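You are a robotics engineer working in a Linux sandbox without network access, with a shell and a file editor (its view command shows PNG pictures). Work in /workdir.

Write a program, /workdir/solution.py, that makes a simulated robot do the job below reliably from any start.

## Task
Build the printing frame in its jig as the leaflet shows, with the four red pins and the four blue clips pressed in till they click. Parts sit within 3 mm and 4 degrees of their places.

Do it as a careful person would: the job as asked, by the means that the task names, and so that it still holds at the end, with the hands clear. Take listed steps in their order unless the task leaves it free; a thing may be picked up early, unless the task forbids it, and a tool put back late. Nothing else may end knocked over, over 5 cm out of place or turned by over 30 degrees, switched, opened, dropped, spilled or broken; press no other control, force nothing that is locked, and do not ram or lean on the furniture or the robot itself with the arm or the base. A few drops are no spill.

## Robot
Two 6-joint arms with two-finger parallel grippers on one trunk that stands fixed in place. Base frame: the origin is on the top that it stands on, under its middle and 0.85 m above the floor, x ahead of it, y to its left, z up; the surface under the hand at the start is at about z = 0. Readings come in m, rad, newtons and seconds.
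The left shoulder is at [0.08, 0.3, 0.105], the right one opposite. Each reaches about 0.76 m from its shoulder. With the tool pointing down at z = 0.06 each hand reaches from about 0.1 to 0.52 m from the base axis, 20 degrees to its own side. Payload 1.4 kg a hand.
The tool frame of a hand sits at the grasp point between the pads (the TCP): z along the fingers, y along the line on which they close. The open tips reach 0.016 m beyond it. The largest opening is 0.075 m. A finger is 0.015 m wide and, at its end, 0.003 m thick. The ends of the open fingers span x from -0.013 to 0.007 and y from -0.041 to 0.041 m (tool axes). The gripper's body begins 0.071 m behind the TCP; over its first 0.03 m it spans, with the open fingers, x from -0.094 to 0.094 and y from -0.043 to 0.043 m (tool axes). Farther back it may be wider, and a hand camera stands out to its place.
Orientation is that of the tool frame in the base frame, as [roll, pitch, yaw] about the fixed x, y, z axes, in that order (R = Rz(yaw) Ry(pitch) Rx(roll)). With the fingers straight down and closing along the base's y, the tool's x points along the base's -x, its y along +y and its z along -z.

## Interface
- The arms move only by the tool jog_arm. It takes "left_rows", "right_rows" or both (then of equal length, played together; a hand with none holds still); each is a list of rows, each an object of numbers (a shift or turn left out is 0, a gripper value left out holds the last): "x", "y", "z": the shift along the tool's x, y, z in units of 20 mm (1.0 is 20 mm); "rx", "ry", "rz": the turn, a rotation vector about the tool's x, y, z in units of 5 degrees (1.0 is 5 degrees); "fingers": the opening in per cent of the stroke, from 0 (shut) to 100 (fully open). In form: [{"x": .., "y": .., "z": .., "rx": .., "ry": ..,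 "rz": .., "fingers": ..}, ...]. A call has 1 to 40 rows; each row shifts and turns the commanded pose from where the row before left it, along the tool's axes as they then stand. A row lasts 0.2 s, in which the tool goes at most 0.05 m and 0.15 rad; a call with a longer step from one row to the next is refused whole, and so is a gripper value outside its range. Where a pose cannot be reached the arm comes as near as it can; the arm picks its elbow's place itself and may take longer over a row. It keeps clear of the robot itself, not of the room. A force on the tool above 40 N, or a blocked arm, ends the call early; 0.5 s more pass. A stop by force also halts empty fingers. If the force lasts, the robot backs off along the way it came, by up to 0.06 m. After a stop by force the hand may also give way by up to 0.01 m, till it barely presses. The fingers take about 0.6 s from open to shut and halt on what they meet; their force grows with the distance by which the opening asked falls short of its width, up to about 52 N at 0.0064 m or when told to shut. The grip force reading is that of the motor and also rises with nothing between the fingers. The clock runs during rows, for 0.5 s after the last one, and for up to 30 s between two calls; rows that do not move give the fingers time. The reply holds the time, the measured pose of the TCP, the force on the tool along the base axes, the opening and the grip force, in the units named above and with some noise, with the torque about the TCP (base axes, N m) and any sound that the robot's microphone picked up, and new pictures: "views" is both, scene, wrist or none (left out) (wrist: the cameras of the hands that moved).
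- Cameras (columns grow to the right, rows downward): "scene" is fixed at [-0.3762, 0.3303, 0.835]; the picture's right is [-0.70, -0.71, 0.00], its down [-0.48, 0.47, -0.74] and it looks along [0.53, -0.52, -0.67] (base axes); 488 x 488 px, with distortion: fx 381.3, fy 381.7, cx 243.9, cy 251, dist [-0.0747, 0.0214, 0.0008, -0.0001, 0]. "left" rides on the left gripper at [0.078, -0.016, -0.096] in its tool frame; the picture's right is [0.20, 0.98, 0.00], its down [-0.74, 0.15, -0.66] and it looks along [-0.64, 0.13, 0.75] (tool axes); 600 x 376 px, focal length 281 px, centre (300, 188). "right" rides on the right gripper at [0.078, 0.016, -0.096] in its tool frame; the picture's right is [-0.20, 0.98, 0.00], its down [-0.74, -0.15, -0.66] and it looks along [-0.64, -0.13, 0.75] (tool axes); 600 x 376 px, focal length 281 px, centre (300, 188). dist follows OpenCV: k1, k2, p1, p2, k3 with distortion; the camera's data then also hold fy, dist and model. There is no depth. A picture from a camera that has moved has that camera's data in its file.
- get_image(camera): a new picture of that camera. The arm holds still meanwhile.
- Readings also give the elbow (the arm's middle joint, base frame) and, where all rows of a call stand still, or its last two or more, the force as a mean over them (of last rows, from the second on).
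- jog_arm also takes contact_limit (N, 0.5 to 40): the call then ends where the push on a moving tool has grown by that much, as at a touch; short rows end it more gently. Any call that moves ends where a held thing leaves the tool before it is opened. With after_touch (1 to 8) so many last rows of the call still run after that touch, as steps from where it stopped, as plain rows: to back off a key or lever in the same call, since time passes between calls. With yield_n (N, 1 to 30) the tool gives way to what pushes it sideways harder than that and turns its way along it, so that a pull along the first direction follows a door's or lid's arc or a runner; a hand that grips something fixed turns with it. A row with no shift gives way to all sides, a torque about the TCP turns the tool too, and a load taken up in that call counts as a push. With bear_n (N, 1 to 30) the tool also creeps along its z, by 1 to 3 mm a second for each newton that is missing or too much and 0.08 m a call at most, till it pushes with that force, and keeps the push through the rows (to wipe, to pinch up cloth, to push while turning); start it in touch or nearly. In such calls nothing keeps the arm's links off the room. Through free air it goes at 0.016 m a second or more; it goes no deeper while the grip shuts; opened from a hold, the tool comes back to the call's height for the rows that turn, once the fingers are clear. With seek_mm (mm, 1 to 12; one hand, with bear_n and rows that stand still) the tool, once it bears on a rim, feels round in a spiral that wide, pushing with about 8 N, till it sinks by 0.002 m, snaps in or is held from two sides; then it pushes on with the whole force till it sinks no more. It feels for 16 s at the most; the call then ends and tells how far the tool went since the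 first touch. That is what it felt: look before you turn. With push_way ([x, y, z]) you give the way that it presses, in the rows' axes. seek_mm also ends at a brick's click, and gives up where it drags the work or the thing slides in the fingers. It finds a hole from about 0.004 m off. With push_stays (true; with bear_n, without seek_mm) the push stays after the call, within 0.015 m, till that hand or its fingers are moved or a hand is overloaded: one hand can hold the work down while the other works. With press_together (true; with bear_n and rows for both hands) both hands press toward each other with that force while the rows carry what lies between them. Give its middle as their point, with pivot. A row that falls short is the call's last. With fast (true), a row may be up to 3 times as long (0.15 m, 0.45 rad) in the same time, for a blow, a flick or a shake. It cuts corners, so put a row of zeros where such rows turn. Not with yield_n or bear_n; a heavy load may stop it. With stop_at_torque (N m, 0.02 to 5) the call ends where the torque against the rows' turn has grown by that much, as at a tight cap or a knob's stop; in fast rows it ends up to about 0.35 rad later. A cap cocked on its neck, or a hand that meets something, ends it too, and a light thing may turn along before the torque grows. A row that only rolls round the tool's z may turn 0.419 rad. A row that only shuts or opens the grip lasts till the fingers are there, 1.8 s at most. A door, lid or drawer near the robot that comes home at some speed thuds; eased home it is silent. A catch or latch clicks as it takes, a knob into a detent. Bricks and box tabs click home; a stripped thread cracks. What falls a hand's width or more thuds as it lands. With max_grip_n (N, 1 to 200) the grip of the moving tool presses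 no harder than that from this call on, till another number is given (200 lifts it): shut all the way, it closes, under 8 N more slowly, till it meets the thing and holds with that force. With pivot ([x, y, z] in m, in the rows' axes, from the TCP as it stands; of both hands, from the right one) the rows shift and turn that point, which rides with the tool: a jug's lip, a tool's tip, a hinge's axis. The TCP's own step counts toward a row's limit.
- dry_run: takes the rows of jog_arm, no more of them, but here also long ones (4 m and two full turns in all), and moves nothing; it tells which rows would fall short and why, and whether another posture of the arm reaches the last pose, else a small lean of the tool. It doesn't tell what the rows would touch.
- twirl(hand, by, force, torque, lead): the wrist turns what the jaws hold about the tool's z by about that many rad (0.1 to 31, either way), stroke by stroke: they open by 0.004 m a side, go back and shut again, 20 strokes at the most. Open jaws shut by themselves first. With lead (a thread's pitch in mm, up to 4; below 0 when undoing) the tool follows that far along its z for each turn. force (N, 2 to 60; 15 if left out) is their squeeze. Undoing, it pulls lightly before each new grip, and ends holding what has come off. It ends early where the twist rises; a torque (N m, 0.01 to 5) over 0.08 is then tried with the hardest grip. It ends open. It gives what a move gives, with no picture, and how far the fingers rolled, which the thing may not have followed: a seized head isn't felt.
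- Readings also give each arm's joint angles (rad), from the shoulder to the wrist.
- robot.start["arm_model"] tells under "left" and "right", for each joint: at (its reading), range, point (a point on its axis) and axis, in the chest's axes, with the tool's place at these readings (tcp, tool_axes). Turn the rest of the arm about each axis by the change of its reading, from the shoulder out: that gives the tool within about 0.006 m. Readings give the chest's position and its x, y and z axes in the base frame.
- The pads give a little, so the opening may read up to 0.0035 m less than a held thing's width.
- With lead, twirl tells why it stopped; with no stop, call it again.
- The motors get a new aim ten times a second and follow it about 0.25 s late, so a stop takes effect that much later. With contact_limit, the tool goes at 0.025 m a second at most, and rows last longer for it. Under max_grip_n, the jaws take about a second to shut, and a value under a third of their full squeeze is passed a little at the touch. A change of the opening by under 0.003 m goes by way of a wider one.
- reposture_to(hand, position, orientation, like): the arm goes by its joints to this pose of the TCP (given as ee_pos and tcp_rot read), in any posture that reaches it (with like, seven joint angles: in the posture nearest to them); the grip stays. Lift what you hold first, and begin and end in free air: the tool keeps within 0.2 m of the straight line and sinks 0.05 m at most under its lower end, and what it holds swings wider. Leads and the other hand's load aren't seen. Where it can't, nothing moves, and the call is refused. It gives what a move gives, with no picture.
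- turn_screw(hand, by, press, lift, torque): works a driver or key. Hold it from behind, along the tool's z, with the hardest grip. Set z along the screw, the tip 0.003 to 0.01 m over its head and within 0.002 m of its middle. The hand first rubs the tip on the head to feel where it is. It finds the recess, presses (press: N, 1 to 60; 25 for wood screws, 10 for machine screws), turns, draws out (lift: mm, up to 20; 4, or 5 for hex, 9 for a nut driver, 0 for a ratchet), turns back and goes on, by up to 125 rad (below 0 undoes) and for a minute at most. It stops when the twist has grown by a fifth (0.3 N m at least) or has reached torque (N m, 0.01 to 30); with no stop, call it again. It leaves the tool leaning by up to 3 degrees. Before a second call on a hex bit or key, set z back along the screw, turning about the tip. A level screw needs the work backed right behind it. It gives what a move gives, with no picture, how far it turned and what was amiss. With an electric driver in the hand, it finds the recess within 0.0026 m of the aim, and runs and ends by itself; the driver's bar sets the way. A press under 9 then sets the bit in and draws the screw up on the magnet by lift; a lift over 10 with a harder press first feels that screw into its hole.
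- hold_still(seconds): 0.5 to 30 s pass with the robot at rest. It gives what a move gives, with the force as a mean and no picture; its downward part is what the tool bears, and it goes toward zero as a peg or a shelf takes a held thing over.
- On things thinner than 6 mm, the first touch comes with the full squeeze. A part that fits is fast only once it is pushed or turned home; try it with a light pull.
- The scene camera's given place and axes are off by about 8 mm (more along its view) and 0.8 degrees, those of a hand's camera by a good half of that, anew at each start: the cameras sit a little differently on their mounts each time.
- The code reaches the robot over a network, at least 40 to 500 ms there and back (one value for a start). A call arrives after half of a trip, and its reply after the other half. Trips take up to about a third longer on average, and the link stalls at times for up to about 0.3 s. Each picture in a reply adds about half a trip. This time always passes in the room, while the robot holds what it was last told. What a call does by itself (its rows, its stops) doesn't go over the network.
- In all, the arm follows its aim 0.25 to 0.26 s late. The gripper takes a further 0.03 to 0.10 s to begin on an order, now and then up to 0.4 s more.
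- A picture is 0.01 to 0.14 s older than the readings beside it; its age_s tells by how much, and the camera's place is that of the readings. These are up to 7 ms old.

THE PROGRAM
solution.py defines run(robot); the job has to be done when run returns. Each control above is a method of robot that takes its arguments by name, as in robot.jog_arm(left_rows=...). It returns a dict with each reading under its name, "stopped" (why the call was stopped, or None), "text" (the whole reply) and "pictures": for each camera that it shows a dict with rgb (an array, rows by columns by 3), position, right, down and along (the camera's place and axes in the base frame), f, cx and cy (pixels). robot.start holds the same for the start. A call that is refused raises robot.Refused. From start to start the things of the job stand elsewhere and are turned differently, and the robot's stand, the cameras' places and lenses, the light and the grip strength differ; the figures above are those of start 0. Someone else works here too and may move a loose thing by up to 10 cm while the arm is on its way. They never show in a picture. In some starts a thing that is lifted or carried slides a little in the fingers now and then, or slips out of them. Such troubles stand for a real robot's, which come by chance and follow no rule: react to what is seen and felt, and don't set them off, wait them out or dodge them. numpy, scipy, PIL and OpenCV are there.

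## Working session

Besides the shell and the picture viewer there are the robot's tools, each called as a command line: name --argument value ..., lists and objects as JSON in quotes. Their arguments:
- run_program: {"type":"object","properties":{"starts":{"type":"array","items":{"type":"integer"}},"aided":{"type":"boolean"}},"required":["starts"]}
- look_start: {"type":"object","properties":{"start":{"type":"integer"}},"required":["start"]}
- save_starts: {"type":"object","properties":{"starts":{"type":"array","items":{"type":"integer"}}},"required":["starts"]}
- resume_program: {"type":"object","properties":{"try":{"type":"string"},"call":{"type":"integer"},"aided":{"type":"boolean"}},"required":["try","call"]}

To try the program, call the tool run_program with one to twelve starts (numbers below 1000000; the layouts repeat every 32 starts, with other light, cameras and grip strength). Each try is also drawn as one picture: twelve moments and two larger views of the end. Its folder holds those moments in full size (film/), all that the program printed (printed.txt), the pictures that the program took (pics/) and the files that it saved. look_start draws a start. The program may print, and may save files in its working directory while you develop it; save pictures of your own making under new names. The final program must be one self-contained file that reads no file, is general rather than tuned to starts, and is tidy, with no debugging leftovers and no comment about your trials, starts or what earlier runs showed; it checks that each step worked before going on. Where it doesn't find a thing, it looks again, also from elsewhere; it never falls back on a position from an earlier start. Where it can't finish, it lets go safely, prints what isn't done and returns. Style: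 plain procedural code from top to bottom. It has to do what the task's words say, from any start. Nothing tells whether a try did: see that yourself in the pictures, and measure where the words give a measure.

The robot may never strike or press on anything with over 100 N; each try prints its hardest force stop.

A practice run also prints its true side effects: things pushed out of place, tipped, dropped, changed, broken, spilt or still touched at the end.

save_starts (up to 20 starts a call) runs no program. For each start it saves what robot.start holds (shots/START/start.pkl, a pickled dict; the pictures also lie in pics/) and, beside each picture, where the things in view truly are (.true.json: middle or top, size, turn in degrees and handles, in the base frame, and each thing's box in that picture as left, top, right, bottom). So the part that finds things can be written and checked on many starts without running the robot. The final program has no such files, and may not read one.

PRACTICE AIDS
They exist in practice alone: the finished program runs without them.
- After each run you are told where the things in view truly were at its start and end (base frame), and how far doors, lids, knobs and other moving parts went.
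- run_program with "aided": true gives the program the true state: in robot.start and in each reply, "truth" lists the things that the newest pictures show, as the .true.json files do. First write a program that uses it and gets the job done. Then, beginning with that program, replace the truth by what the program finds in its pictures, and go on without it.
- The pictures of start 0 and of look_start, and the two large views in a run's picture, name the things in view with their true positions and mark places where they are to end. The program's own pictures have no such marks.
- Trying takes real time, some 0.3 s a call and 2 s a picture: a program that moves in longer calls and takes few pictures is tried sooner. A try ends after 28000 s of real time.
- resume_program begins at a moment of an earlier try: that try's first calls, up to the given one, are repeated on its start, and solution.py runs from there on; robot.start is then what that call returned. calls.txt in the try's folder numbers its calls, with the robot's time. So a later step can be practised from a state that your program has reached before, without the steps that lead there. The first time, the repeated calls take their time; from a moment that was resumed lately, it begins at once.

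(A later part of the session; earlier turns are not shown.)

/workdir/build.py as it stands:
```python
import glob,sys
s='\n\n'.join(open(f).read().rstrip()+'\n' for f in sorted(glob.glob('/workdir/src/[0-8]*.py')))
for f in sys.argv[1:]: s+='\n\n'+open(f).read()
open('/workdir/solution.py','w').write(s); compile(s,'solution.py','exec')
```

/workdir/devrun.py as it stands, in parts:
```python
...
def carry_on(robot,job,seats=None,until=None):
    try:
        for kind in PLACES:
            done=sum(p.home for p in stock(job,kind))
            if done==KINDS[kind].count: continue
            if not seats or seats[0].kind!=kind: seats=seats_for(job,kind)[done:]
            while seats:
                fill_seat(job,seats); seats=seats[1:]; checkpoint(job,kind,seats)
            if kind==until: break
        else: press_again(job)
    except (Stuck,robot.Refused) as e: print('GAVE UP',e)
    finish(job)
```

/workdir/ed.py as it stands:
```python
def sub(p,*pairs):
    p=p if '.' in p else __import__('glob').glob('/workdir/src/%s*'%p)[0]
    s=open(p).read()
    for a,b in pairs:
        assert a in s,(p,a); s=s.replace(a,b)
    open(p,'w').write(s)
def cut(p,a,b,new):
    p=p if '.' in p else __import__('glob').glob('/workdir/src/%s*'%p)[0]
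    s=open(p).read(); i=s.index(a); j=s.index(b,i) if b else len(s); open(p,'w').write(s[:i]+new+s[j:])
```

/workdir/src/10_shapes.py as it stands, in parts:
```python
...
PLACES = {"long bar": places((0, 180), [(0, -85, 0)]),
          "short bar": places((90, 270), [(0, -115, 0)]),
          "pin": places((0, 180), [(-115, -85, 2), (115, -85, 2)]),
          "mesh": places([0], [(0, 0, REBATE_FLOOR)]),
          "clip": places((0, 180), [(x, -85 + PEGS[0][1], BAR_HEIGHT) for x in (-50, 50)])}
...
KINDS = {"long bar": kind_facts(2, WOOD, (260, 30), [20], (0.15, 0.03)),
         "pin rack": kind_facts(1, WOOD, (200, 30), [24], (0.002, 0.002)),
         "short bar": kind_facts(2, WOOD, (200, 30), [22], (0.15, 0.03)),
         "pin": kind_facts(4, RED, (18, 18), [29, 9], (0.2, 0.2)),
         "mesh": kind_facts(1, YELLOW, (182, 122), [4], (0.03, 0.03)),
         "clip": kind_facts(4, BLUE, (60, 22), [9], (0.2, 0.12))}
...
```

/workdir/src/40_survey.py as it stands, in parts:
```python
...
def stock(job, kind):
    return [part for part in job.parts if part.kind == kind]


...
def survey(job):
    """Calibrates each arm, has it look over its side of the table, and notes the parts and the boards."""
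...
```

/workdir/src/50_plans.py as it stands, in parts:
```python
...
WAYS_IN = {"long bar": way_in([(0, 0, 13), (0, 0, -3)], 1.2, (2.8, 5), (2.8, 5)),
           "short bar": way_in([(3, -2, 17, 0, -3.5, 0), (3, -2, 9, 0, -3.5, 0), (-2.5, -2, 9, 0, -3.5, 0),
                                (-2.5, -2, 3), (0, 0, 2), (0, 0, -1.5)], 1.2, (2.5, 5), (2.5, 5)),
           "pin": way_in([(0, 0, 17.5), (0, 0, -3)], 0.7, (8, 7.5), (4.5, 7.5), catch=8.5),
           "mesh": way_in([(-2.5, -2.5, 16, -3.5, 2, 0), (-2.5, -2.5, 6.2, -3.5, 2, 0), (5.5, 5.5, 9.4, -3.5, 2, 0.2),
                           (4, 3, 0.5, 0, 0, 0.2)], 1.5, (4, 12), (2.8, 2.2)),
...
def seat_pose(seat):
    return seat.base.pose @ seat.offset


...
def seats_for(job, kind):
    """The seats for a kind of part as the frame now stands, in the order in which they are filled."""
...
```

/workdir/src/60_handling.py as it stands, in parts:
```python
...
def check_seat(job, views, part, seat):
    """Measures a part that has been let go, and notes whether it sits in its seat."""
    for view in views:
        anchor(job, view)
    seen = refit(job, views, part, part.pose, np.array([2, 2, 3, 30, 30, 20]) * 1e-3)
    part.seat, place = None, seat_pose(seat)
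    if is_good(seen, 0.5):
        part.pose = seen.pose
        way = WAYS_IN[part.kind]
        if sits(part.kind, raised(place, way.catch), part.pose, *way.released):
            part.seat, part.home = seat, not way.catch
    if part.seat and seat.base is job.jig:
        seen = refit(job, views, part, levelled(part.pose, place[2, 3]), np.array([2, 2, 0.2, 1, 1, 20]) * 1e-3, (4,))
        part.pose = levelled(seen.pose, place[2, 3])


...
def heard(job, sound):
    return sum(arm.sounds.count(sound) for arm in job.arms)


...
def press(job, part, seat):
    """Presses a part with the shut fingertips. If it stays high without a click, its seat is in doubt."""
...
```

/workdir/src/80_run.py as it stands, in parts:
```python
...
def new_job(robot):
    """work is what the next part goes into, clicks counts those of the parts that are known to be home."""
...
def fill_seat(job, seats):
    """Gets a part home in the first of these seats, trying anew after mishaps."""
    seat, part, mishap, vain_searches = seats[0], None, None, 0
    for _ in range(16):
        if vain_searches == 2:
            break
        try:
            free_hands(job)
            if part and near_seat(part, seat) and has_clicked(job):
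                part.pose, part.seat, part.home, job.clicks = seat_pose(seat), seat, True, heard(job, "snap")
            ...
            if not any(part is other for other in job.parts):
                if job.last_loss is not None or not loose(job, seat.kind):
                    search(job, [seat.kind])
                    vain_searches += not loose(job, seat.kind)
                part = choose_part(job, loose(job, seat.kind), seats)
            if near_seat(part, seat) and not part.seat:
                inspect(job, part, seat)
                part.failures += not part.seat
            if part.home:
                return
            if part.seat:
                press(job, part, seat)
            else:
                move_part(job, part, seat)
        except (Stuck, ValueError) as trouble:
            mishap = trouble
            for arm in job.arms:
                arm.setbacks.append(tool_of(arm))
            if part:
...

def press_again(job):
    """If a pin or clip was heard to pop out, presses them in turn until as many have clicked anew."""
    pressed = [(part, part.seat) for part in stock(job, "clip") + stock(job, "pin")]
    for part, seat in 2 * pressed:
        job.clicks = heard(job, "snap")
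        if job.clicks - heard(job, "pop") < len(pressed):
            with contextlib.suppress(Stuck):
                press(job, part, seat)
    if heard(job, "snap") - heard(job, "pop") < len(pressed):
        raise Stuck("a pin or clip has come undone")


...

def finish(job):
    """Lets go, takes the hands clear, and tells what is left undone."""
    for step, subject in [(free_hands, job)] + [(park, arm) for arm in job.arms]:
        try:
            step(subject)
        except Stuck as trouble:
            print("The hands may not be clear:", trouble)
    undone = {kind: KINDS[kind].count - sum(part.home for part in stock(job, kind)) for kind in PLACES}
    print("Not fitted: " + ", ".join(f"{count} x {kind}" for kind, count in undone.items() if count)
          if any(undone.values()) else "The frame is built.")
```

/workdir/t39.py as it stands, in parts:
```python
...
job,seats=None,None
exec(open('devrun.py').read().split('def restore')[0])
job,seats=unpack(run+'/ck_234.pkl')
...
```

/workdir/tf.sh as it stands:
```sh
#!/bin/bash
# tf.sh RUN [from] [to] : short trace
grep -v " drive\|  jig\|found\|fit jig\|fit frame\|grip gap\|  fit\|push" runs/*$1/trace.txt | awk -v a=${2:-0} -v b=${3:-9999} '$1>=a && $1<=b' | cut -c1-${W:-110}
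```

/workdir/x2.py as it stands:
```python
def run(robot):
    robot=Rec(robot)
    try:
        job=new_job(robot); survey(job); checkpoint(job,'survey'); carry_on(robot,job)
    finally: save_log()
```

run_program --starts '[192,193,196,200,208,213,214,216]' --aided true

```text
start 192: the program ran to its end; ended at 1340 s after 431 calls; force stops 3, the hardest at 42 N; side effects: none; picture: runs/032_start192/film.png
truly, at the start (base frame, m): long frame bar middle [0.211, -0.46, 0.024], turned -90.0 degrees; short frame bar middle [0.314, -0.593, 0.02], turned 93.0 degrees; long frame bar middle [0.263, -0.46, 0.024], turned 90.0 degrees; short frame bar middle [0.415, -0.419, 0.02], turned 0.0 degrees; yellow mesh panel middle [0.427, 0.145, 0.016], turned -90.0 degrees; red corner pin middle [0.515, 0.01, 0.017], turned -23.0 degrees; blue mesh clip middle [0.056, -0.473, 0.005], turned 9.0 degrees; red corner pin middle [0.226, 0.195, 0.017], turned 17.0 degrees; blue mesh clip middle [0.566, -0.559, 0.006], turned 61.0 degrees; red corner pin middle [0.327, 0.112, 0.025], turned 28.0 degrees; blue mesh clip middle [0.413, -0.52, 0.013], turned -63.0 degrees; red corner pin middle [0.243, 0.229, 0.017], turned -179.0 degrees; blue mesh clip middle [0.433, -0.609, 0.011], turned -122.0 degrees; mesh panel board middle [0.387, 0.145, 0.016], turned -90.0 degrees; front panel of the first station middle [0.127, -0.782, 0.0], its own corners [[0.088, -0.624, 0.0], [0.084, -0.925, 0.0], [0.19, -0.949, 0.0], [0.202, -0.63, 0.0]], 100% lying open; sample screen middle [0.425, 0.47, 0.013], turned -90.0 degrees
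truly, at the end (base frame, m): long frame bar middle [0.397, -0.149, 0.032], turned 90.0 degrees; short frame bar middle [0.312, -0.034, 0.028], turned -180.0 degrees; long frame bar middle [0.228, -0.15, 0.032], turned -90.0 degrees; short frame bar middle [0.312, -0.264, 0.028], turned 0.0 degrees; yellow mesh panel middle [0.313, -0.148, 0.044], turned -90.0 degrees; red corner pin middle [0.397, -0.264, 0.035], turned -22.0 degrees; blue mesh clip middle [0.231, -0.2, 0.045], turned 90.0 degrees; red corner pin middle [0.397, -0.034, 0.035], turned -144.0 degrees; blue mesh clip middle [0.394, -0.099, 0.045], turned 91.0 degrees; red corner pin middle [0.228, -0.265, 0.035], turned 48.0 degrees; blue mesh clip middle [0.231, -0.1, 0.045], turned 90.0 degrees; red corner pin middle [0.228, -0.035, 0.035], turned 41.0 degrees; blue mesh clip middle [0.394, -0.199, 0.045], turned -90.0 degrees; small squeegee middle [0.237, 0.47, 0.034], turned -90.0 degrees; front panel of the first station middle [0.127, -0.782, 0.0], its own corners [[0.088, -0.624, 0.0], [0.084, -0.925, 0.0], [0.19, -0.949, 0.0], [0.202, -0.63, 0.0]], 100% lying open; middle panel of the first station middle [0.29, -0.797, 0.0], its own corners [[0.25, -0.641, 0.0], [0.247, -0.94, 0.0], [0.351, -0.96, 0.0], [0.364, -0.65, 0.0]], 100% lying open
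truly, parts that move: first near wing screw turns from 0 (shut) to 180 (open) degrees: 0 at the start, 0 to 0 on the way, 0 at the end
Not fitted: 3 x clip

start 193: the program ran to its end; ended at 1199 s after 408 calls; force stops 2, the hardest at 40 N; side effects: none; picture: runs/032_start193/film.png
truly, at the start (base frame, m): long frame bar middle [0.197, -0.364, 0.024], turned -93.0 degrees; short frame bar middle [0.405, -0.269, 0.02], turned 177.0 degrees; long frame bar middle [0.248, -0.366, 0.024], turned 87.0 degrees; short frame bar middle [0.452, -0.327, 0.02], turned 4.0 degrees; yellow mesh panel middle [0.427, 0.245, 0.016], turned -90.0 degrees; red corner pin middle [0.215, 0.338, 0.017], turned -152.0 degrees; blue mesh clip middle [0.532, -0.498, 0.009], turned 11.0 degrees; red corner pin middle [0.225, 0.214, 0.017], turned -35.0 degrees; blue mesh clip middle [0.343, -0.451, 0.013], turned -8.0 degrees; red corner pin middle [0.18, 0.184, 0.017], turned -108.0 degrees; blue mesh clip middle [0.464, -0.431, 0.013], turned 164.0 degrees; blue mesh clip middle [0.624, -0.369, 0.005], turned -26.0 degrees; mesh panel board middle [0.387, 0.245, 0.016], turned -90.0 degrees; front panel of the first station middle [0.127, -0.682, 0.0], its own corners [[0.088, -0.524, 0.0], [0.084, -0.825, 0.0], [0.19, -0.849, 0.0], [0.202, -0.53, 0.0]], 100% lying open; middle panel of the first station middle [0.29, -0.697, 0.0], its own corners [[0.25, -0.541, 0.0], [0.247, -0.84, 0.0], [0.351, -0.86, 0.0], [0.364, -0.55, 0.0]], 100% lying open; back panel of the first station middle [0.446, -0.701, 0.0], its own corners [[0.406, -0.548, 0.0], [0.403, -0.844, 0.0], [0.508, -0.861, 0.0], [0.517, -0.557, 0.0]], 100% lying open
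truly, at the end (base frame, m): long frame bar middle [0.397, -0.05, 0.032], turned 90.0 degrees; short frame bar middle [0.312, 0.066, 0.028], turned 180.0 degrees; long frame bar middle [0.226, -0.049, 0.032], turned -90.0 degrees; short frame bar middle [0.312, -0.165, 0.028], turned 0.0 degrees; yellow mesh panel middle [0.311, -0.049, 0.044], turned -90.0 degrees; red corner pin middle [0.397, 0.064, 0.035], turned 109.0 degrees; blue mesh clip middle [0.394, 0.0, 0.045], turned 90.0 degrees; red corner pin middle [0.226, 0.066, 0.035], turned -116.0 degrees; blue mesh clip middle [0.394, -0.1, 0.045], turned 90.0 degrees; red corner pin middle [0.397, -0.165, 0.035], turned -148.0 degrees; blue mesh clip middle [0.229, -0.099, 0.045], turned -90.0 degrees; red corner pin middle [0.226, -0.164, 0.035], turned 13.0 degrees; blue mesh clip middle [0.229, 0.001, 0.045], turned 90.0 degrees; small squeegee middle [0.237, 0.57, 0.034], turned -90.0 degrees; front panel of the first station middle [0.127, -0.682, 0.0], its own corners [[0.088, -0.524, 0.0], [0.084, -0.825, 0.0], [0.19, -0.849, 0.0], [0.202, -0.53, 0.0]], 100% lying open; middle panel of the first station middle [0.29, -0.697, 0.0], its own corners [[0.25, -0.541, 0.0], [0.247, -0.84, 0.0], [0.351, -0.86, 0.0], [0.364, -0.55, 0.0]], 100% lying open
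Not fitted: 3 x clip

start 196: the program ran to its end; ended at 1181 s after 407 calls; force stops 0; side effects: none; picture: runs/032_start196/film.png
truly, at the start (base frame, m): long frame bar middle [0.211, -0.46, 0.024], turned -90.0 degrees; short frame bar middle [0.415, -0.355, 0.02], turned -180.0 degrees; long frame bar middle [0.396, -0.579, 0.024], turned 86.0 degrees; short frame bar middle [0.415, -0.419, 0.02], turned 0.0 degrees; yellow mesh panel middle [0.427, 0.145, 0.016], turned -90.0 degrees; red corner pin middle [0.214, 0.05, 0.017], turned -7.0 degrees; blue mesh clip middle [0.331, -0.525, 0.013], turned -90.0 degrees; red corner pin middle [0.218, 0.182, 0.017], turned -146.0 degrees; blue mesh clip middle [0.059, -0.512, 0.005], turned -56.0 degrees; red corner pin middle [0.162, -0.005, 0.017], turned -116.0 degrees; blue mesh clip middle [0.496, -0.609, 0.01], turned 138.0 degrees; red corner pin middle [0.457, -0.067, 0.017], turned -165.0 degrees; blue mesh clip middle [0.55, -0.527, 0.009], turned 139.0 degrees; mesh panel board middle [0.387, 0.145, 0.016], turned -90.0 degrees; front panel of the first station middle [0.127, -0.782, 0.0], its own corners [[0.088, -0.624, 0.0], [0.084, -0.925, 0.0], [0.19, -0.949, 0.0], [0.202, -0.63, 0.0]], 100% lying open; sample screen middle [0.425, 0.47, 0.013], turned -90.0 degrees
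truly, at the end (base frame, m): long frame bar middle [0.397, -0.15, 0.032], turned 90.0 degrees; short frame bar middle [0.312, -0.034, 0.028], turned 180.0 degrees; long frame bar middle [0.227, -0.15, 0.032], turned -90.0 degrees; short frame bar middle [0.312, -0.265, 0.028], turned 0.0 degrees; yellow mesh panel middle [0.312, -0.149, 0.044], turned -90.0 degrees; red corner pin middle [0.228, -0.265, 0.036], turned -7.0 degrees; blue mesh clip middle [0.394, -0.2, 0.045], turned 90.0 degrees; red corner pin middle [0.227, -0.035, 0.035], turned 174.0 degrees; blue mesh clip middle [0.231, -0.2, 0.045], turned 90.0 degrees; red corner pin middle [0.397, -0.265, 0.035], turned -156.0 degrees; blue mesh clip middle [0.23, -0.1, 0.045], turned -89.0 degrees; red corner pin middle [0.397, -0.035, 0.035], turned -125.0 degrees; blue mesh clip middle [0.394, -0.1, 0.045], turned -89.0 degrees; small squeegee middle [0.237, 0.47, 0.034], turned -90.0 degrees; front panel of the first station middle [0.127, -0.782, 0.0], its own corners [[0.088, -0.624, 0.0], [0.084, -0.925, 0.0], [0.19, -0.949, 0.0], [0.202, -0.63, 0.0]], 100% lying open; middle panel of the first station middle [0.29, -0.797, 0.0], its own corners [[0.25, -0.641, 0.0], [0.247, -0.94, 0.0], [0.351, -0.96, 0.0], [0.364, -0.65, 0.0]], 100% lying open
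truly, parts that move: first near wing screw turns from 0 (shut) to 180 (open) degrees: 0 at the start, 0 to 0 on the way, 0 at the end; first near register stop slides from -40 (shut) to 40 (open) mm: 0 at the start, 0 to 0 on the way, 0 at the end
The frame is built.

start 200: the program ran to its end; ended at 1253 s after 360 calls; force stops 0; side effects: none; picture: runs/032_start200/film.png
truly, at the start (base frame, m): long frame bar middle [0.211, -0.36, 0.024], turned -90.0 degrees; short frame bar middle [0.515, -0.246, 0.02], turned 10.0 degrees; long frame bar middle [0.263, -0.36, 0.024], turned 90.0 degrees; short frame bar middle [0.33, -0.308, 0.02], turned 85.0 degrees; yellow mesh panel middle [0.427, 0.245, 0.016], turned -90.0 degrees; red corner pin middle [0.46, 0.036, 0.017], turned 166.0 degrees; blue mesh clip middle [0.417, -0.412, 0.013], turned 149.0 degrees; red corner pin middle [0.17, 0.241, 0.017], turned 150.0 degrees; blue mesh clip middle [0.661, -0.359, 0.005], turned 30.0 degrees; red corner pin middle [0.512, 0.095, 0.017], turned 50.0 degrees; blue mesh clip middle [0.155, -0.354, 0.005], turned 90.0 degrees; red corner pin middle [0.525, 0.034, 0.017], turned 22.0 degrees; blue mesh clip middle [0.536, -0.48, 0.011], turned -143.0 degrees; mesh panel board middle [0.387, 0.245, 0.016], turned -90.0 degrees; front panel of the first station middle [0.127, -0.682, 0.0], its own corners [[0.088, -0.524, 0.0], [0.084, -0.825, 0.0], [0.19, -0.849, 0.0], [0.202, -0.53, 0.0]], 100% lying open; middle panel of the first station middle [0.29, -0.697, 0.0], its own corners [[0.25, -0.541, 0.0], [0.247, -0.84, 0.0], [0.351, -0.86, 0.0], [0.364, -0.55, 0.0]], 100% lying open
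truly, at the end (base frame, m): long frame bar middle [0.397, -0.049, 0.032], turned 90.0 degrees; short frame bar middle [0.313, -0.164, 0.028], turned 0.0 degrees; long frame bar middle [0.227, -0.049, 0.032], turned -90.0 degrees; short frame bar middle [0.312, 0.066, 0.028], turned 180.0 degrees; yellow mesh panel middle [0.311, -0.048, 0.044], turned -90.0 degrees; red corner pin middle [0.397, -0.164, 0.035], turned 166.0 degrees; blue mesh clip middle [0.23, -0.099, 0.045], turned -90.0 degrees; red corner pin middle [0.227, -0.164, 0.035], turned -12.0 degrees; blue mesh clip middle [0.394, 0.001, 0.045], turned 90.0 degrees; red corner pin middle [0.227, 0.066, 0.035], turned -92.0 degrees; blue mesh clip middle [0.23, 0.001, 0.045], turned -89.0 degrees; red corner pin middle [0.397, 0.066, 0.035], turned 2.0 degrees; blue mesh clip middle [0.394, -0.099, 0.045], turned -90.0 degrees; small squeegee middle [0.237, 0.57, 0.034], turned -90.0 degrees; front panel of the first station middle [0.127, -0.682, 0.0], its own corners [[0.088, -0.524, 0.0], [0.084, -0.825, 0.0], [0.19, -0.849, 0.0], [0.202, -0.53, 0.0]], 100% lying open; middle panel of the first station middle [0.29, -0.697, 0.0], its own corners [[0.25, -0.541, 0.0], [0.247, -0.84, 0.0], [0.351, -0.86, 0.0], [0.364, -0.55, 0.0]], 100% lying open
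The frame is built.

start 208: the program ran to its end; ended at 1141 s after 347 calls; force stops 0; side effects: none; picture: runs/032_start208/film.png
truly, at the start (base frame, m): long frame bar middle [0.211, -0.56, 0.024], turned -90.0 degrees; short frame bar middle [0.415, -0.455, 0.02], turned -180.0 degrees; long frame bar middle [0.257, -0.618, 0.024], turned -91.0 degrees; short frame bar middle [0.415, -0.519, 0.02], turned 0.0 degrees; yellow mesh panel middle [0.427, 0.045, 0.016], turned -90.0 degrees; red corner pin middle [0.254, 0.139, 0.025], turned 174.0 degrees; blue mesh clip middle [0.131, -0.574, 0.005], turned 169.0 degrees; red corner pin middle [0.192, 0.087, 0.017], turned 156.0 degrees; blue mesh clip middle [0.37, -0.727, 0.005], turned 47.0 degrees; red corner pin middle [0.478, -0.142, 0.017], turned 61.0 degrees; red corner pin middle [0.213, 0.005, 0.017], turned -100.0 degrees; blue mesh clip middle [0.351, -0.599, 0.013], turned 16.0 degrees; sample screen middle [0.425, 0.37, 0.013], turned -90.0 degrees; frame jig middle [0.312, -0.25, 0.013], turned -90.0 degrees; small squeegee middle [0.237, 0.37, 0.034], turned -90.0 degrees; mesh panel board middle [0.387, 0.045, 0.016], turned -90.0 degrees
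truly, at the end (base frame, m): long frame bar middle [0.227, -0.251, 0.032], turned -90.0 degrees; short frame bar middle [0.312, -0.136, 0.028], turned 180.0 degrees; long frame bar middle [0.397, -0.251, 0.032], turned 90.0 degrees; short frame bar middle [0.311, -0.366, 0.028], turned 0.0 degrees; yellow mesh panel middle [0.311, -0.252, 0.044], turned -90.0 degrees; red corner pin middle [0.227, -0.136, 0.035], turned -166.0 degrees; blue mesh clip middle [0.23, -0.201, 0.045], turned -91.0 degrees; red corner pin middle [0.397, -0.136, 0.035], turned 136.0 degrees; blue mesh clip middle [0.394, -0.301, 0.045], turned 90.0 degrees; red corner pin middle [0.227, -0.366, 0.035], turned 102.0 degrees; blue mesh clip middle [0.23, -0.301, 0.045], turned -91.0 degrees; red corner pin middle [0.396, -0.366, 0.035], turned -140.0 degrees; blue mesh clip middle [0.394, -0.201, 0.045], turned 90.0 degrees; frame bar board middle [0.351, -0.56, 0.004], turned -90.0 degrees; front panel of the first station middle [0.127, -0.882, 0.0], its own corners [[0.088, -0.724, 0.0], [0.084, -1.025, 0.0], [0.19, -1.049, 0.0], [0.202, -0.73, 0.0]], 100% lying open; small squeegee middle [0.237, 0.37, 0.034], turned -90.0 degrees
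The frame is built.

start 213: the program ran to its end; ended at 1246 s after 380 calls; force stops 0; side effects: none; picture: runs/032_start213/film.png
truly, at the start (base frame, m): long frame bar middle [0.142, -0.527, 0.021], turned 58.0 degrees; short frame bar middle [0.415, -0.355, 0.02], turned -180.0 degrees; long frame bar middle [0.263, -0.46, 0.024], turned 90.0 degrees; short frame bar middle [0.415, -0.419, 0.02], turned 0.0 degrees; yellow mesh panel middle [0.427, 0.145, 0.016], turned -90.0 degrees; blue mesh clip middle [0.497, -0.613, 0.01], turned -47.0 degrees; red corner pin middle [0.158, -0.035, 0.017], turned -65.0 degrees; blue mesh clip middle [0.359, -0.588, 0.013], turned -113.0 degrees; red corner pin middle [0.18, 0.097, 0.017], turned 178.0 degrees; blue mesh clip middle [0.391, -0.52, 0.013], turned 8.0 degrees; red corner pin middle [0.528, -0.033, 0.017], turned 129.0 degrees; blue mesh clip middle [0.52, -0.532, 0.013], turned 171.0 degrees; mesh panel board middle [0.387, 0.145, 0.016], turned -90.0 degrees; front panel of the first station middle [0.127, -0.782, 0.0], its own corners [[0.088, -0.624, 0.0], [0.084, -0.925, 0.0], [0.19, -0.949, 0.0], [0.202, -0.63, 0.0]], 100% lying open; sample screen middle [0.425, 0.47, 0.013], turned -90.0 degrees; middle panel of the first station middle [0.29, -0.797, 0.0], its own corners [[0.25, -0.641, 0.0], [0.247, -0.94, 0.0], [0.351, -0.96, 0.0], [0.364, -0.65, 0.0]], 100% lying open
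truly, at the end (base frame, m): long frame bar middle [0.397, -0.149, 0.032], turned 90.0 degrees; short frame bar middle [0.312, -0.034, 0.028], turned 180.0 degrees; long frame bar middle [0.226, -0.149, 0.032], turned -90.0 degrees; short frame bar middle [0.312, -0.264, 0.028], turned 0.0 degrees; yellow mesh panel middle [0.313, -0.148, 0.044], turned -90.0 degrees; red corner pin middle [0.226, -0.034, 0.035], turned 168.0 degrees; blue mesh clip middle [0.394, -0.099, 0.045], turned 90.0 degrees; red corner pin middle [0.397, -0.264, 0.035], turned -102.0 degrees; blue mesh clip middle [0.394, -0.199, 0.045], turned 90.0 degrees; red corner pin middle [0.226, -0.264, 0.035], turned -143.0 degrees; blue mesh clip middle [0.229, -0.199, 0.045], turned 90.0 degrees; red corner pin middle [0.397, -0.034, 0.035], turned 129.0 degrees; blue mesh clip middle [0.229, -0.099, 0.045], turned -90.0 degrees; small squeegee middle [0.237, 0.47, 0.034], turned -90.0 degrees; front panel of the first station middle [0.127, -0.782, 0.0], its own corners [[0.088, -0.624, 0.0], [0.084, -0.925, 0.0], [0.19, -0.949, 0.0], [0.202, -0.63, 0.0]], 100% lying open; middle panel of the first station middle [0.29, -0.797, 0.0], its own corners [[0.25, -0.641, 0.0], [0.247, -0.94, 0.0], [0.351, -0.96, 0.0], [0.364, -0.65, 0.0]], 100% lying open
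truly, parts that move: first near register stop slides from -40 (shut) to 40 (open) mm: 0 at the start, 0 to 0 on the way, 0 at the end
The frame is built.

start 214: the program ran to its end; ended at 1255 s after 403 calls; force stops 0; side effects: none; picture: runs/032_start214/film.png
truly, at the start (base frame, m): long frame bar middle [0.211, -0.36, 0.024], turned -90.0 degrees; short frame bar middle [0.415, -0.255, 0.02], turned -180.0 degrees; long frame bar middle [0.263, -0.36, 0.024], turned 90.0 degrees; short frame bar middle [0.438, -0.506, 0.017], turned -180.0 degrees; yellow mesh panel middle [0.431, 0.246, 0.016], turned -90.0 degrees; red corner pin middle [0.33, 0.345, 0.025], turned -72.0 degrees; blue mesh clip middle [0.466, -0.386, 0.013], turned 100.0 degrees; red corner pin middle [0.128, -0.016, 0.017], turned 24.0 degrees; blue mesh clip middle [0.399, -0.4, 0.013], turned -174.0 degrees; red corner pin middle [0.249, 0.176, 0.017], turned 112.0 degrees; blue mesh clip middle [0.576, -0.363, 0.005], turned 165.0 degrees; red corner pin middle [0.493, 0.015, 0.017], turned 56.0 degrees; blue mesh clip middle [0.503, -0.456, 0.013], turned -2.0 degrees; mesh panel board middle [0.391, 0.246, 0.016], turned -90.0 degrees; frame bar board middle [0.351, -0.36, 0.004], turned -90.0 degrees; frame jig middle [0.312, -0.05, 0.013], turned -90.0 degrees
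truly, at the end (base frame, m): long frame bar middle [0.397, -0.049, 0.032], turned 90.0 degrees; short frame bar middle [0.312, 0.066, 0.028], turned -180.0 degrees; long frame bar middle [0.226, -0.049, 0.032], turned -90.0 degrees; short frame bar middle [0.312, -0.165, 0.028], turned 0.0 degrees; yellow mesh panel middle [0.312, -0.048, 0.044], turned -90.0 degrees; red corner pin middle [0.397, 0.066, 0.035], turned -92.0 degrees; blue mesh clip middle [0.229, -0.099, 0.045], turned 90.0 degrees; red corner pin middle [0.397, -0.164, 0.035], turned -54.0 degrees; blue mesh clip middle [0.394, -0.099, 0.045], turned -90.0 degrees; red corner pin middle [0.226, -0.164, 0.035], turned -46.0 degrees; blue mesh clip middle [0.394, 0.001, 0.045], turned -90.0 degrees; red corner pin middle [0.226, 0.066, 0.035], turned 36.0 degrees; blue mesh clip middle [0.229, 0.001, 0.045], turned 89.0 degrees; front panel of the first station middle [0.127, -0.682, 0.0], its own corners [[0.088, -0.524, 0.0], [0.084, -0.825, 0.0], [0.19, -0.849, 0.0], [0.202, -0.53, 0.0]], 100% lying open; small squeegee middle [0.237, 0.57, 0.034], turned -90.0 degrees; middle panel of the first station middle [0.29, -0.697, 0.0], its own corners [[0.25, -0.541, 0.0], [0.247, -0.84, 0.0], [0.351, -0.86, 0.0], [0.364, -0.55, 0.0]], 100% lying open
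The frame is built.

start 216: the program ran to its end; ended at 1048 s after 340 calls; force stops 0; side effects: none; picture: runs/032_start216/film.png
truly, at the start (base frame, m): long frame bar middle [0.211, -0.36, 0.024], turned -90.0 degrees; short frame bar middle [0.415, -0.255, 0.02], turned 180.0 degrees; long frame bar middle [0.263, -0.36, 0.024], turned 90.0 degrees; short frame bar middle [0.415, -0.319, 0.02], turned 0.0 degrees; yellow mesh panel middle [0.427, 0.245, 0.016], turned -90.0 degrees; red corner pin middle [0.222, 0.329, 0.017], turned 17.0 degrees; blue mesh clip middle [0.32, -0.478, 0.013], turned 143.0 degrees; red corner pin middle [0.528, 0.05, 0.017], turned 67.0 degrees; blue mesh clip middle [0.432, -0.491, 0.013], turned -175.0 degrees; red corner pin middle [0.193, 0.218, 0.017], turned -100.0 degrees; blue mesh clip middle [0.342, -0.376, 0.013], turned 159.0 degrees; red corner pin middle [0.454, 0.096, 0.017], turned -61.0 degrees; mesh panel board middle [0.387, 0.245, 0.016], turned -90.0 degrees; front panel of the first station middle [0.127, -0.682, 0.0], its own corners [[0.088, -0.524, 0.0], [0.084, -0.825, 0.0], [0.19, -0.849, 0.0], [0.202, -0.53, 0.0]], 100% lying open; middle panel of the first station middle [0.29, -0.697, 0.0], its own corners [[0.25, -0.541, 0.0], [0.247, -0.84, 0.0], [0.351, -0.86, 0.0], [0.364, -0.55, 0.0]], 100% lying open; back panel of the first station middle [0.446, -0.701, 0.0], its own corners [[0.406, -0.548, 0.0], [0.403, -0.844, 0.0], [0.508, -0.861, 0.0], [0.517, -0.557, 0.0]], 100% lying open
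truly, at the end (base frame, m): long frame bar middle [0.396, -0.051, 0.032], turned 90.0 degrees; short frame bar middle [0.311, 0.065, 0.028], turned 180.0 degrees; long frame bar middle [0.226, -0.051, 0.032], turned -90.0 degrees; short frame bar middle [0.311, -0.166, 0.028], turned 0.0 degrees; yellow mesh panel middle [0.312, -0.049, 0.044], turned -90.0 degrees; red corner pin middle [0.226, -0.166, 0.035], turned 28.0 degrees; blue mesh clip middle [0.229, -0.101, 0.045], turned -90.0 degrees; red corner pin middle [0.396, -0.166, 0.035], turned -160.0 degrees; red corner pin middle [0.397, 0.064, 0.035], turned -62.0 degrees; small squeegee middle [0.237, 0.57, 0.034], turned -90.0 degrees; front panel of the first station middle [0.127, -0.682, 0.0], its own corners [[0.088, -0.524, 0.0], [0.084, -0.825, 0.0], [0.19, -0.849, 0.0], [0.202, -0.53, 0.0]], 100% lying open; middle panel of the first station middle [0.29, -0.697, 0.0], its own corners [[0.25, -0.541, 0.0], [0.247, -0.84, 0.0], [0.351, -0.86, 0.0], [0.364, -0.55, 0.0]], 100% lying open; first near register stop middle [-0.107, -0.696, -0.007], slid to 0.0 (shut -0.04, open 0.04); sample screen middle [0.425, 0.57, 0.013], turned -90.0 degrees; back panel of the first station middle [0.446, -0.701, 0.0], its own corners [[0.406, -0.548, 0.0], [0.403, -0.844, 0.0], [0.508, -0.861, 0.0], [0.517, -0.557, 0.0]], 100% lying open; frame bar board middle [0.351, -0.36, 0.004], turned -90.0 degrees
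truly, parts that move: first near register stop slides from -40 (shut) to 40 (open) mm: 0 at the start, 0 to 0 on the way, 0 at the end
The frame is built.
```

```bash
cd /workdir; for r in runs/032_*; do echo == $r; grep "SLID\|STUCK\|STOPPED\|SHORT\|pop" $r/trace.txt | cut -c1-130; done; for s in 192 193; do n=$(grep "CHECKPOINT mesh" runs/032_start$s/trace.txt | tail -1 | cut -d' ' -f1); ./tf.sh 032_start$s $n | grep -v "  at"; echo; done
```

```text
== runs/032_start192
322 1068s SOUND pop
398 1262s STOPPED stopped in row 2 (right hand): the force on the tool passed its limit at 42 N (the readings are from after the s
399 1263s STUCK the right arm did not get there (stopped in row 2 (right hand): the force on the tool passed its limit at 42 N (th
400 1266s STUCK the clip did not click
412 1290s STOPPED stopped in row 4 (right hand): the force on the tool passed its limit at 40 N (the readings are from after the s
413 1292s STUCK the right arm did not get there (stopped in row 4 (right hand): the force on the tool passed its limit at 40 N (th
414 1294s STUCK the clip did not click
423 1314s STOPPED stopped in row 4 (right hand): the force on the tool passed its limit at 40 N (the readings are from after the s
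424 1316s STUCK the right arm did not get there (stopped in row 4 (right hand): the force on the tool passed its limit at 40 N (th
425 1318s STUCK the clip did not click
== runs/032_start193
274 888s STOPPED stopped in row 10 (right hand): the held thing left the tool; the commanded pose is now the measured one
275 889s STUCK the right arm did not get there (stopped in row 10 (right hand): the held thing left the tool; the commanded pose i
295 942s SOUND pop
374 1123s STOPPED stopped in row 4 (right hand): the force on the tool passed its limit at 40 N (the readings are from after the s
375 1124s STUCK the right arm did not get there (stopped in row 4 (right hand): the force on the tool passed its limit at 40 N (th
376 1126s STUCK the clip did not click
390 1153s STUCK the clip did not click
400 1174s STOPPED stopped in row 4 (right hand): the force on the tool passed its limit at 40 N (the readings are from after the s
401 1175s STUCK the right arm did not get there (stopped in row 4 (right hand): the force on the tool passed its limit at 40 N (th
402 1178s STUCK the clip did not click
== runs/032_start196
317 980s SOUND pop
== runs/032_start200
210 824s SHORT far as the arm can: row 1 (row 1: the arm can't take that pose from this posture; short by 0.0 m and 0.07 rad)
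== runs/032_start208
== runs/032_start213
== runs/032_start214
130 545s STOPPED stopped in row 10 (right hand): the held thing left the tool; the commanded pose is now the measured one
131 546s STUCK the right arm did not get there (stopped in row 10 (right hand): the held thing left the tool; the commanded pose i
176 681s STUCK something is in the way of the left hand
288 988s SHORT far as the arm can: row 1 (row 1: the arm can't take that pose from this posture; short by 0.0 m and 0.07 rad)
381 1199s SHORT ar as the arm can: row 1 (row 1: the arm can't take that pose from this posture; short by 0.0 m and 0.052 rad)
== runs/032_start216
135 548s SHORT far as the arm can: row 1 (row 1: the arm can't take that pose from this posture; short by 0.0 m and 0.07 rad)
264 867s STUCK the clip is no longer where it was
290 997s sits mesh True 1.2 -0.3 0.4 | -0.1 0.0 0.0
290 997s CHECKPOINT mesh
290 997s plan clip 447 -606 11 tilt 10 right cost 5.1 skew 0 tooltilt 18 open 75 2
291 1006s plan clip 446 -605 11 tilt 10 right cost 4.6 skew 0 tooltilt 18 open 75 2
297 1017s goal 405 -194 42 seat
308 1044s sits clip False -0.1 2.3 6.4 | -0.3 -0.3 0.4
319 1063s sits clip True 0.2 -0.2 -0.6 | 0.2 0.2 -0.1
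320 1065s SOUND snap
322 1068s SOUND pop
323 1071s CHECKPOINT clip
323 1071s plan clip 68 -472 4 tilt 0 right cost 3.4 skew 0 tooltilt 10 open 75 2
325 1082s plan clip 69 -471 5 tilt 0 right cost 2.7 skew 0 tooltilt 10 open 75 2
329 1090s goal 241 -195 42 seat
333 1109s sits clip True 0.4 0.1 -1.4 | -0.7 -0.2 0.1
334 1111s SOUND snap
337 1117s CHECKPOINT clip
337 1117s plan clip 580 -556 6 tilt 0 right cost 10.6 skew 0 tooltilt 35 open 75 848
338 1125s plan clip 579 -555 5 tilt 0 right cost 10.4 skew 0 tooltilt 35 open 75 848
348 1144s goal 404 -94 42 seat
359 1171s sits clip True -0.3 -1.0 -0.7 | -1.5 0.2 -0.1
361 1175s sits clip True -0.3 -0.3 -0.8 | -1.1 0.4 0.1
361 1175s press right tilt 12
364 1183s SOUND snap
366 1188s CHECKPOINT clip
366 1188s plan clip 426 -517 15 tilt 0 right cost 1.4 skew 0 tooltilt 10 open 38 2
367 1195s plan clip 426 -517 13 tilt 0 right cost 1.4 skew 0 tooltilt 10 open 38 2
372 1205s goal 241 -95 42 seat
384 1234s sits clip True 0.7 -0.4 -0.8 | 0.1 -0.2 0.1
385 1236s SOUND snap
388 1242s CHECKPOINT clip
388 1242s press right tilt 12
398 1262s STOPPED stopped in row 2 (right hand): the force on the tool passed its limit at 42 N (the readings 
399 1263s STUCK the right arm did not get there (stopped in row 2 (right hand): the force on the tool passed i
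400 1266s sits clip True 0.1 -0.1 -2.1 | 0.3 0.6 0.4
400 1266s STUCK the clip did not click
400 1266s press right tilt 12
412 1290s STOPPED stopped in row 4 (right hand): the force on the tool passed its limit at 40 N (the readings 
413 1292s STUCK the right arm did not get there (stopped in row 4 (right hand): the force on the tool passed i
414 1294s sits clip True -0.3 -0.2 -2.0 | -0.9 0.3 0.3
414 1294s STUCK the clip did not click
414 1294s press right tilt 12
423 1314s STOPPED stopped in row 4 (right hand): the force on the tool passed its limit at 40 N (the readings 
424 1316s STUCK the right arm did not get there (stopped in row 4 (right hand): the force on the tool passed i
425 1318s sits clip True 0.0 0.1 -2.6 | 0.1 0.2 0.3
425 1318s STUCK the clip did not click
425 1318s press right tilt 12
428 1327s SOUND snap

265 867s sits mesh True 1.5 -0.8 0.6 | -0.0 0.1 -0.0
265 867s CHECKPOINT mesh
265 867s plan clip 331 -453 13 tilt 0 right cost 1.0 skew 0 tooltilt 0 open 38 2
266 873s plan clip 331 -453 13 tilt 0 right cost 0.8 skew 0 tooltilt 0 open 38 2
273 885s goal 382 -101 42 seat
274 888s STOPPED stopped in row 10 (right hand): the held thing left the tool; the commanded pose is now the m
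275 889s STUCK the right arm did not get there (stopped in row 10 (right hand): the held thing left the tool; 
278 900s plan clip 338 -450 13 tilt 1 right cost 2.6 skew 0 tooltilt 1 open 75 2
279 906s plan clip 338 -451 12 tilt 0 right cost 2.5 skew 0 tooltilt 0 open 75 2
286 918s goal 382 -101 42 seat
292 936s sits clip True 1.0 0.1 -0.2 | -0.2 -0.5 0.1
293 938s SOUND snap
295 942s SOUND pop
296 944s CHECKPOINT clip
296 944s plan clip 452 -433 12 tilt 0 right cost 1.2 skew 0 tooltilt 0 open 38 2
297 950s plan clip 453 -433 13 tilt 0 right cost 0.9 skew 0 tooltilt 0 open 38 2
302 959s goal 219 -99 42 seat
310 979s sits clip True -0.7 0.0 -1.4 | -0.2 0.2 0.0
311 981s SOUND snap
314 986s CHECKPOINT clip
314 986s plan clip 519 -500 10 tilt 6 right cost 5.0 skew 0 tooltilt 22 open 38 2
315 994s plan clip 519 -500 11 tilt 7 right cost 4.5 skew 0 tooltilt 21 open 38 2
323 1008s goal 383 -1 42 seat
327 1022s sits clip False 1.8 1.2 6.4 | 0.7 -0.8 0.3
333 1033s sits clip True -0.6 -0.2 0.1 | 0.5 -0.5 0.0
335 1037s sits clip True -0.8 -0.3 -0.2 | -0.3 0.1 -0.1
335 1037s press right tilt 12
339 1046s SOUND snap
341 1050s CHECKPOINT clip
341 1050s plan clip 612 -371 3 tilt 0 right cost 6.7 skew 0 tooltilt 28 open 38 2
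342 1057s plan clip 613 -372 4 tilt 0 right cost 6.1 skew 0 tooltilt 28 open 38 2
350 1071s goal 219 1 42 seat
356 1089s sits clip True -1.0 -0.5 -0.3 | -0.4 0.2 0.1
358 1093s sits clip True -0.9 -0.3 -0.8 | -0.5 0.9 0.5
358 1093s press right tilt 12
362 1102s SOUND snap
364 1106s CHECKPOINT clip
364 1106s press right tilt 12
374 1123s STOPPED stopped in row 4 (right hand): the force on the tool passed its limit at 40 N (the readings 
375 1124s STUCK the right arm did not get there (stopped in row 4 (right hand): the force on the tool passed i
376 1126s sits clip True -0.9 -0.2 -3.3 | 0.0 0.2 0.3
376 1126s STUCK the clip did not click
376 1126s press right tilt 12
390 1153s sits clip True -0.1 -0.4 -2.8 | 1.2 -0.7 0.1
390 1153s STUCK the clip did not click
390 1153s press right tilt 12
400 1174s STOPPED stopped in row 4 (right hand): the force on the tool passed its limit at 40 N (the readings 
401 1175s STUCK the right arm did not get there (stopped in row 4 (right hand): the force on the tool passed i
402 1178s sits clip True -0.6 0.2 -3.5 | -0.1 0.3 0.3
402 1178s STUCK the clip did not click
402 1178s press right tilt 12
405 1186s SOUND snap
```

```bash
cd /workdir; grep -h SOUND runs/0[23]*/trace.txt | cut -d' ' -f3- | sort | uniq -c; for r in runs/02[7-9]_* runs/03*; do grep -q pop $r/trace.txt && (echo -n "$r: "; grep "SOUND\|CHECKPOINT [pmc]" $r/trace.txt | awk '{printf "%s ", ($3=="SOUND"? $1 ":" $4 : "|")}'; echo); done; cat > e2.py <<'EOF'
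from ed import *
sub('60',("part.seat, part.home = seat, not way.catch","part.seat, part.home = seat, part.home or not way.catch"))
sub('80',
('''    """Gets a part home in the first of these seats, trying anew after mishaps."""''','''    """Gets a part home in the first of these seats, trying anew after mishaps, and returns it."""'''),
('''            if part.home:
                return
''','''            if part.home:
                return part
'''))
cut('80','def press_again','def finish','''def popped(job):
    """How many of the pins and clips that clicked have since been heard to come undone."""
    return sum(part.home for part in stock(job, "pin") + stock(job, "clip")) - heard(job, "snap") + heard(job, "pop")


def press_again(job, parts):
    """Presses these parts in turn for as long as one has come undone."""
    for part in parts:
        if popped(job) > 0 and WAYS_IN[part.kind].catch:
            seat = part.seat
            with contextlib.suppress(Stuck):
                press(job, part, seat)
            part.pose, part.seat, job.clicks = seat_pose(seat), seat, heard(job, "snap")


def run(robot):
    job = new_job(robot)
    try:
        survey(job)
        for kind in PLACES:
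            seats = seats_for(job, kind)
            for first in range(len(seats)):
                press_again(job, [fill_seat(job, seats[first:])])
        press_again(job, 2 * (stock(job, "clip") + stock(job, "pin")))
    except (Stuck, ValueError) as trouble:
        print("Gave up:", trouble)
    finish(job)


''')
cut('80','    undone = {kind','','''    undone = [f"{missing} x {kind} not fitted" for kind in PLACES
              if (missing := KINDS[kind].count - sum(part.home for part in stock(job, kind)))]
    undone += ["a pin or clip has come undone"] * (popped(job) > 0)
    print("Not done: " + ", ".join(undone) if undone else "The frame is built.")
''')
sub('devrun.py',("fill_seat(job,seats); seats","press_again(job,[fill_seat(job,seats)]); seats"),("else: press_again(job)","else: press_again(job,2*(stock(job,'clip')+stock(job,'pin')))"))
EOF
python3 e2.py; sed -n '/^def popped/,$p' src/80_run.py
```

```text
     15 SOUND pop
      2 SOUND pop, snap
    372 SOUND snap
runs/027_start82: 166:snap | 198:snap | 219:snap | 249:snap | | 482:snap 484:pop | 510:snap | 545:pop, 547:pop | 652:snap | 656:pop 657:snap 667:pop, 669:pop 676:snap 681:pop 682:snap 684:pop 737:snap 739:pop 742:snap 747:snap 753:snap 755:pop 
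runs/029_start78: 159:snap | 195:snap | 235:snap | 257:snap | | 351:snap | 373:snap 375:pop | 395:snap | 412:snap | 418:snap 
runs/030_start162: 143:snap | 301:snap | 365:snap | 383:snap | | 477:snap | 507:snap | 531:snap | 551:snap 552:pop 553:snap | 
runs/032_start192: 140:snap | 178:snap | 219:snap | 264:snap | | 320:snap 322:pop | 334:snap | 364:snap | 385:snap | 428:snap 
runs/032_start193: 137:snap | 169:snap | 205:snap | 240:snap | | 293:snap 295:pop | 311:snap | 339:snap | 362:snap | 405:snap 
runs/032_start196: 126:snap | 181:snap | 234:snap | 268:snap | | 316:snap 317:pop | 340:snap | 370:snap | 399:snap | 404:snap 
def popped(job):
    """How many of the pins and clips that clicked have since been heard to come undone."""
    return sum(part.home for part in stock(job, "pin") + stock(job, "clip")) - heard(job, "snap") + heard(job, "pop")


def press_again(job, parts):
    """Presses these parts in turn for as long as one has come undone."""
    for part in parts:
        if popped(job) > 0 and WAYS_IN[part.kind].catch:
            seat = part.seat
            with contextlib.suppress(Stuck):
                press(job, part, seat)
            part.pose, part.seat, job.clicks = seat_pose(seat), seat, heard(job, "snap")


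def run(robot):
    job = new_job(robot)
    try:
        survey(job)
        for kind in PLACES:
            seats = seats_for(job, kind)
            for first in range(len(seats)):
                press_again(job, [fill_seat(job, seats[first:])])
        press_again(job, 2 * (stock(job, "clip") + stock(job, "pin")))
    except (Stuck, ValueError) as trouble:
        print("Gave up:", trouble)
    finish(job)


def finish(job):
    """Lets go, takes the hands clear, and tells what is left undone."""
    for step, subject in [(free_hands, job)] + [(park, arm) for arm in job.arms]:
        try:
            step(subject)
        except Stuck as trouble:
            print("The hands may not be clear:", trouble)
    undone = [f"{missing} x {kind} not fitted" for kind in PLACES
              if (missing := KINDS[kind].count - sum(part.home for part in stock(job, kind)))]
    undone += ["a pin or clip has come undone"] * (popped(job) > 0)
    print("Not done: " + ", ".join(undone) if undone else "The frame is built.")
```

```bash
cd /workdir; cat > e2.py <<'EOF'
from ed import *
cut('80','def press_again','def run','''def press_again(job, parts):
    """Presses these parts in turn for as long as one has come undone, and refills a seat that one has left."""
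    for part in parts:
        if popped(job) > 0 and part.home and WAYS_IN[part.kind].catch:
            seat = part.seat
            with contextlib.suppress(Stuck):
                press(job, part, seat)
            job.clicks = heard(job, "snap")
            if not part.seat:
                part.home = False
                fill_seat(job, [seat])


''')
EOF
python3 e2.py; python3 build.py devrun.py x2.py; W=140 ./tf.sh 032_start214 120 200 | grep -v "  at"
```

```text
122 522s sits short bar True -0.1 0.3 -0.5 | 0.4 0.2 0.4
122 522s plan pin 116 -12 15 tilt 0 right cost 1.3 skew 0 tooltilt 0 open 34 18
124 534s plan pin 116 -12 16 tilt 0 right cost 0.7 skew 0 tooltilt 0 open 34 18
129 542s goal 386 -162 27 seat
130 545s STOPPED stopped in row 10 (right hand): the held thing left the tool; the commanded pose is now the measured one
131 546s STUCK the right arm did not get there (stopped in row 10 (right hand): the held thing left the tool; the commanded pose is now the 
135 562s sits short bar True -0.1 0.3 -0.4 | 0.5 0.2 0.4
137 571s plan pin 115 -7 16 tilt 0 right cost 1.1 skew 0 tooltilt 0 open 34 18
138 579s plan pin 115 -7 16 tilt 0 right cost 0.7 skew 0 tooltilt 0 open 34 18
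142 586s goal 386 -162 27 seat
149 604s sits pin True -0.4 0.9 -3.8 | -0.4 -0.1 0.0
156 615s sits pin True 0.3 0.7 -8.0 | -0.6 0.9 -99.9
159 628s sits short bar True 0.2 0.7 -0.5 | 0.6 0.1 0.6
159 628s press right tilt 12
163 638s SOUND snap
165 643s CHECKPOINT pin
168 655s sits short bar True 0.2 0.7 -0.6 | 0.6 0.2 0.6
168 655s plan pin 481 19 16 tilt 0 left cost 3.3 skew 0 tooltilt 10 open 34 18
172 676s plan pin 482 18 16 tilt 0 left cost 2.5 skew 0 tooltilt 10 open 34 18
176 681s STUCK something is in the way of the left hand
184 713s sits short bar True 0.2 0.6 -0.5 | 0.5 0.2 0.7
184 713s plan pin 236 179 16 tilt 0 left cost 2.4 skew 0 tooltilt 10 open 34 18
188 731s plan pin 236 179 17 tilt 0 left cost 1.9 skew 0 tooltilt 10 open 34 18
192 738s goal 216 -164 27 seat
```

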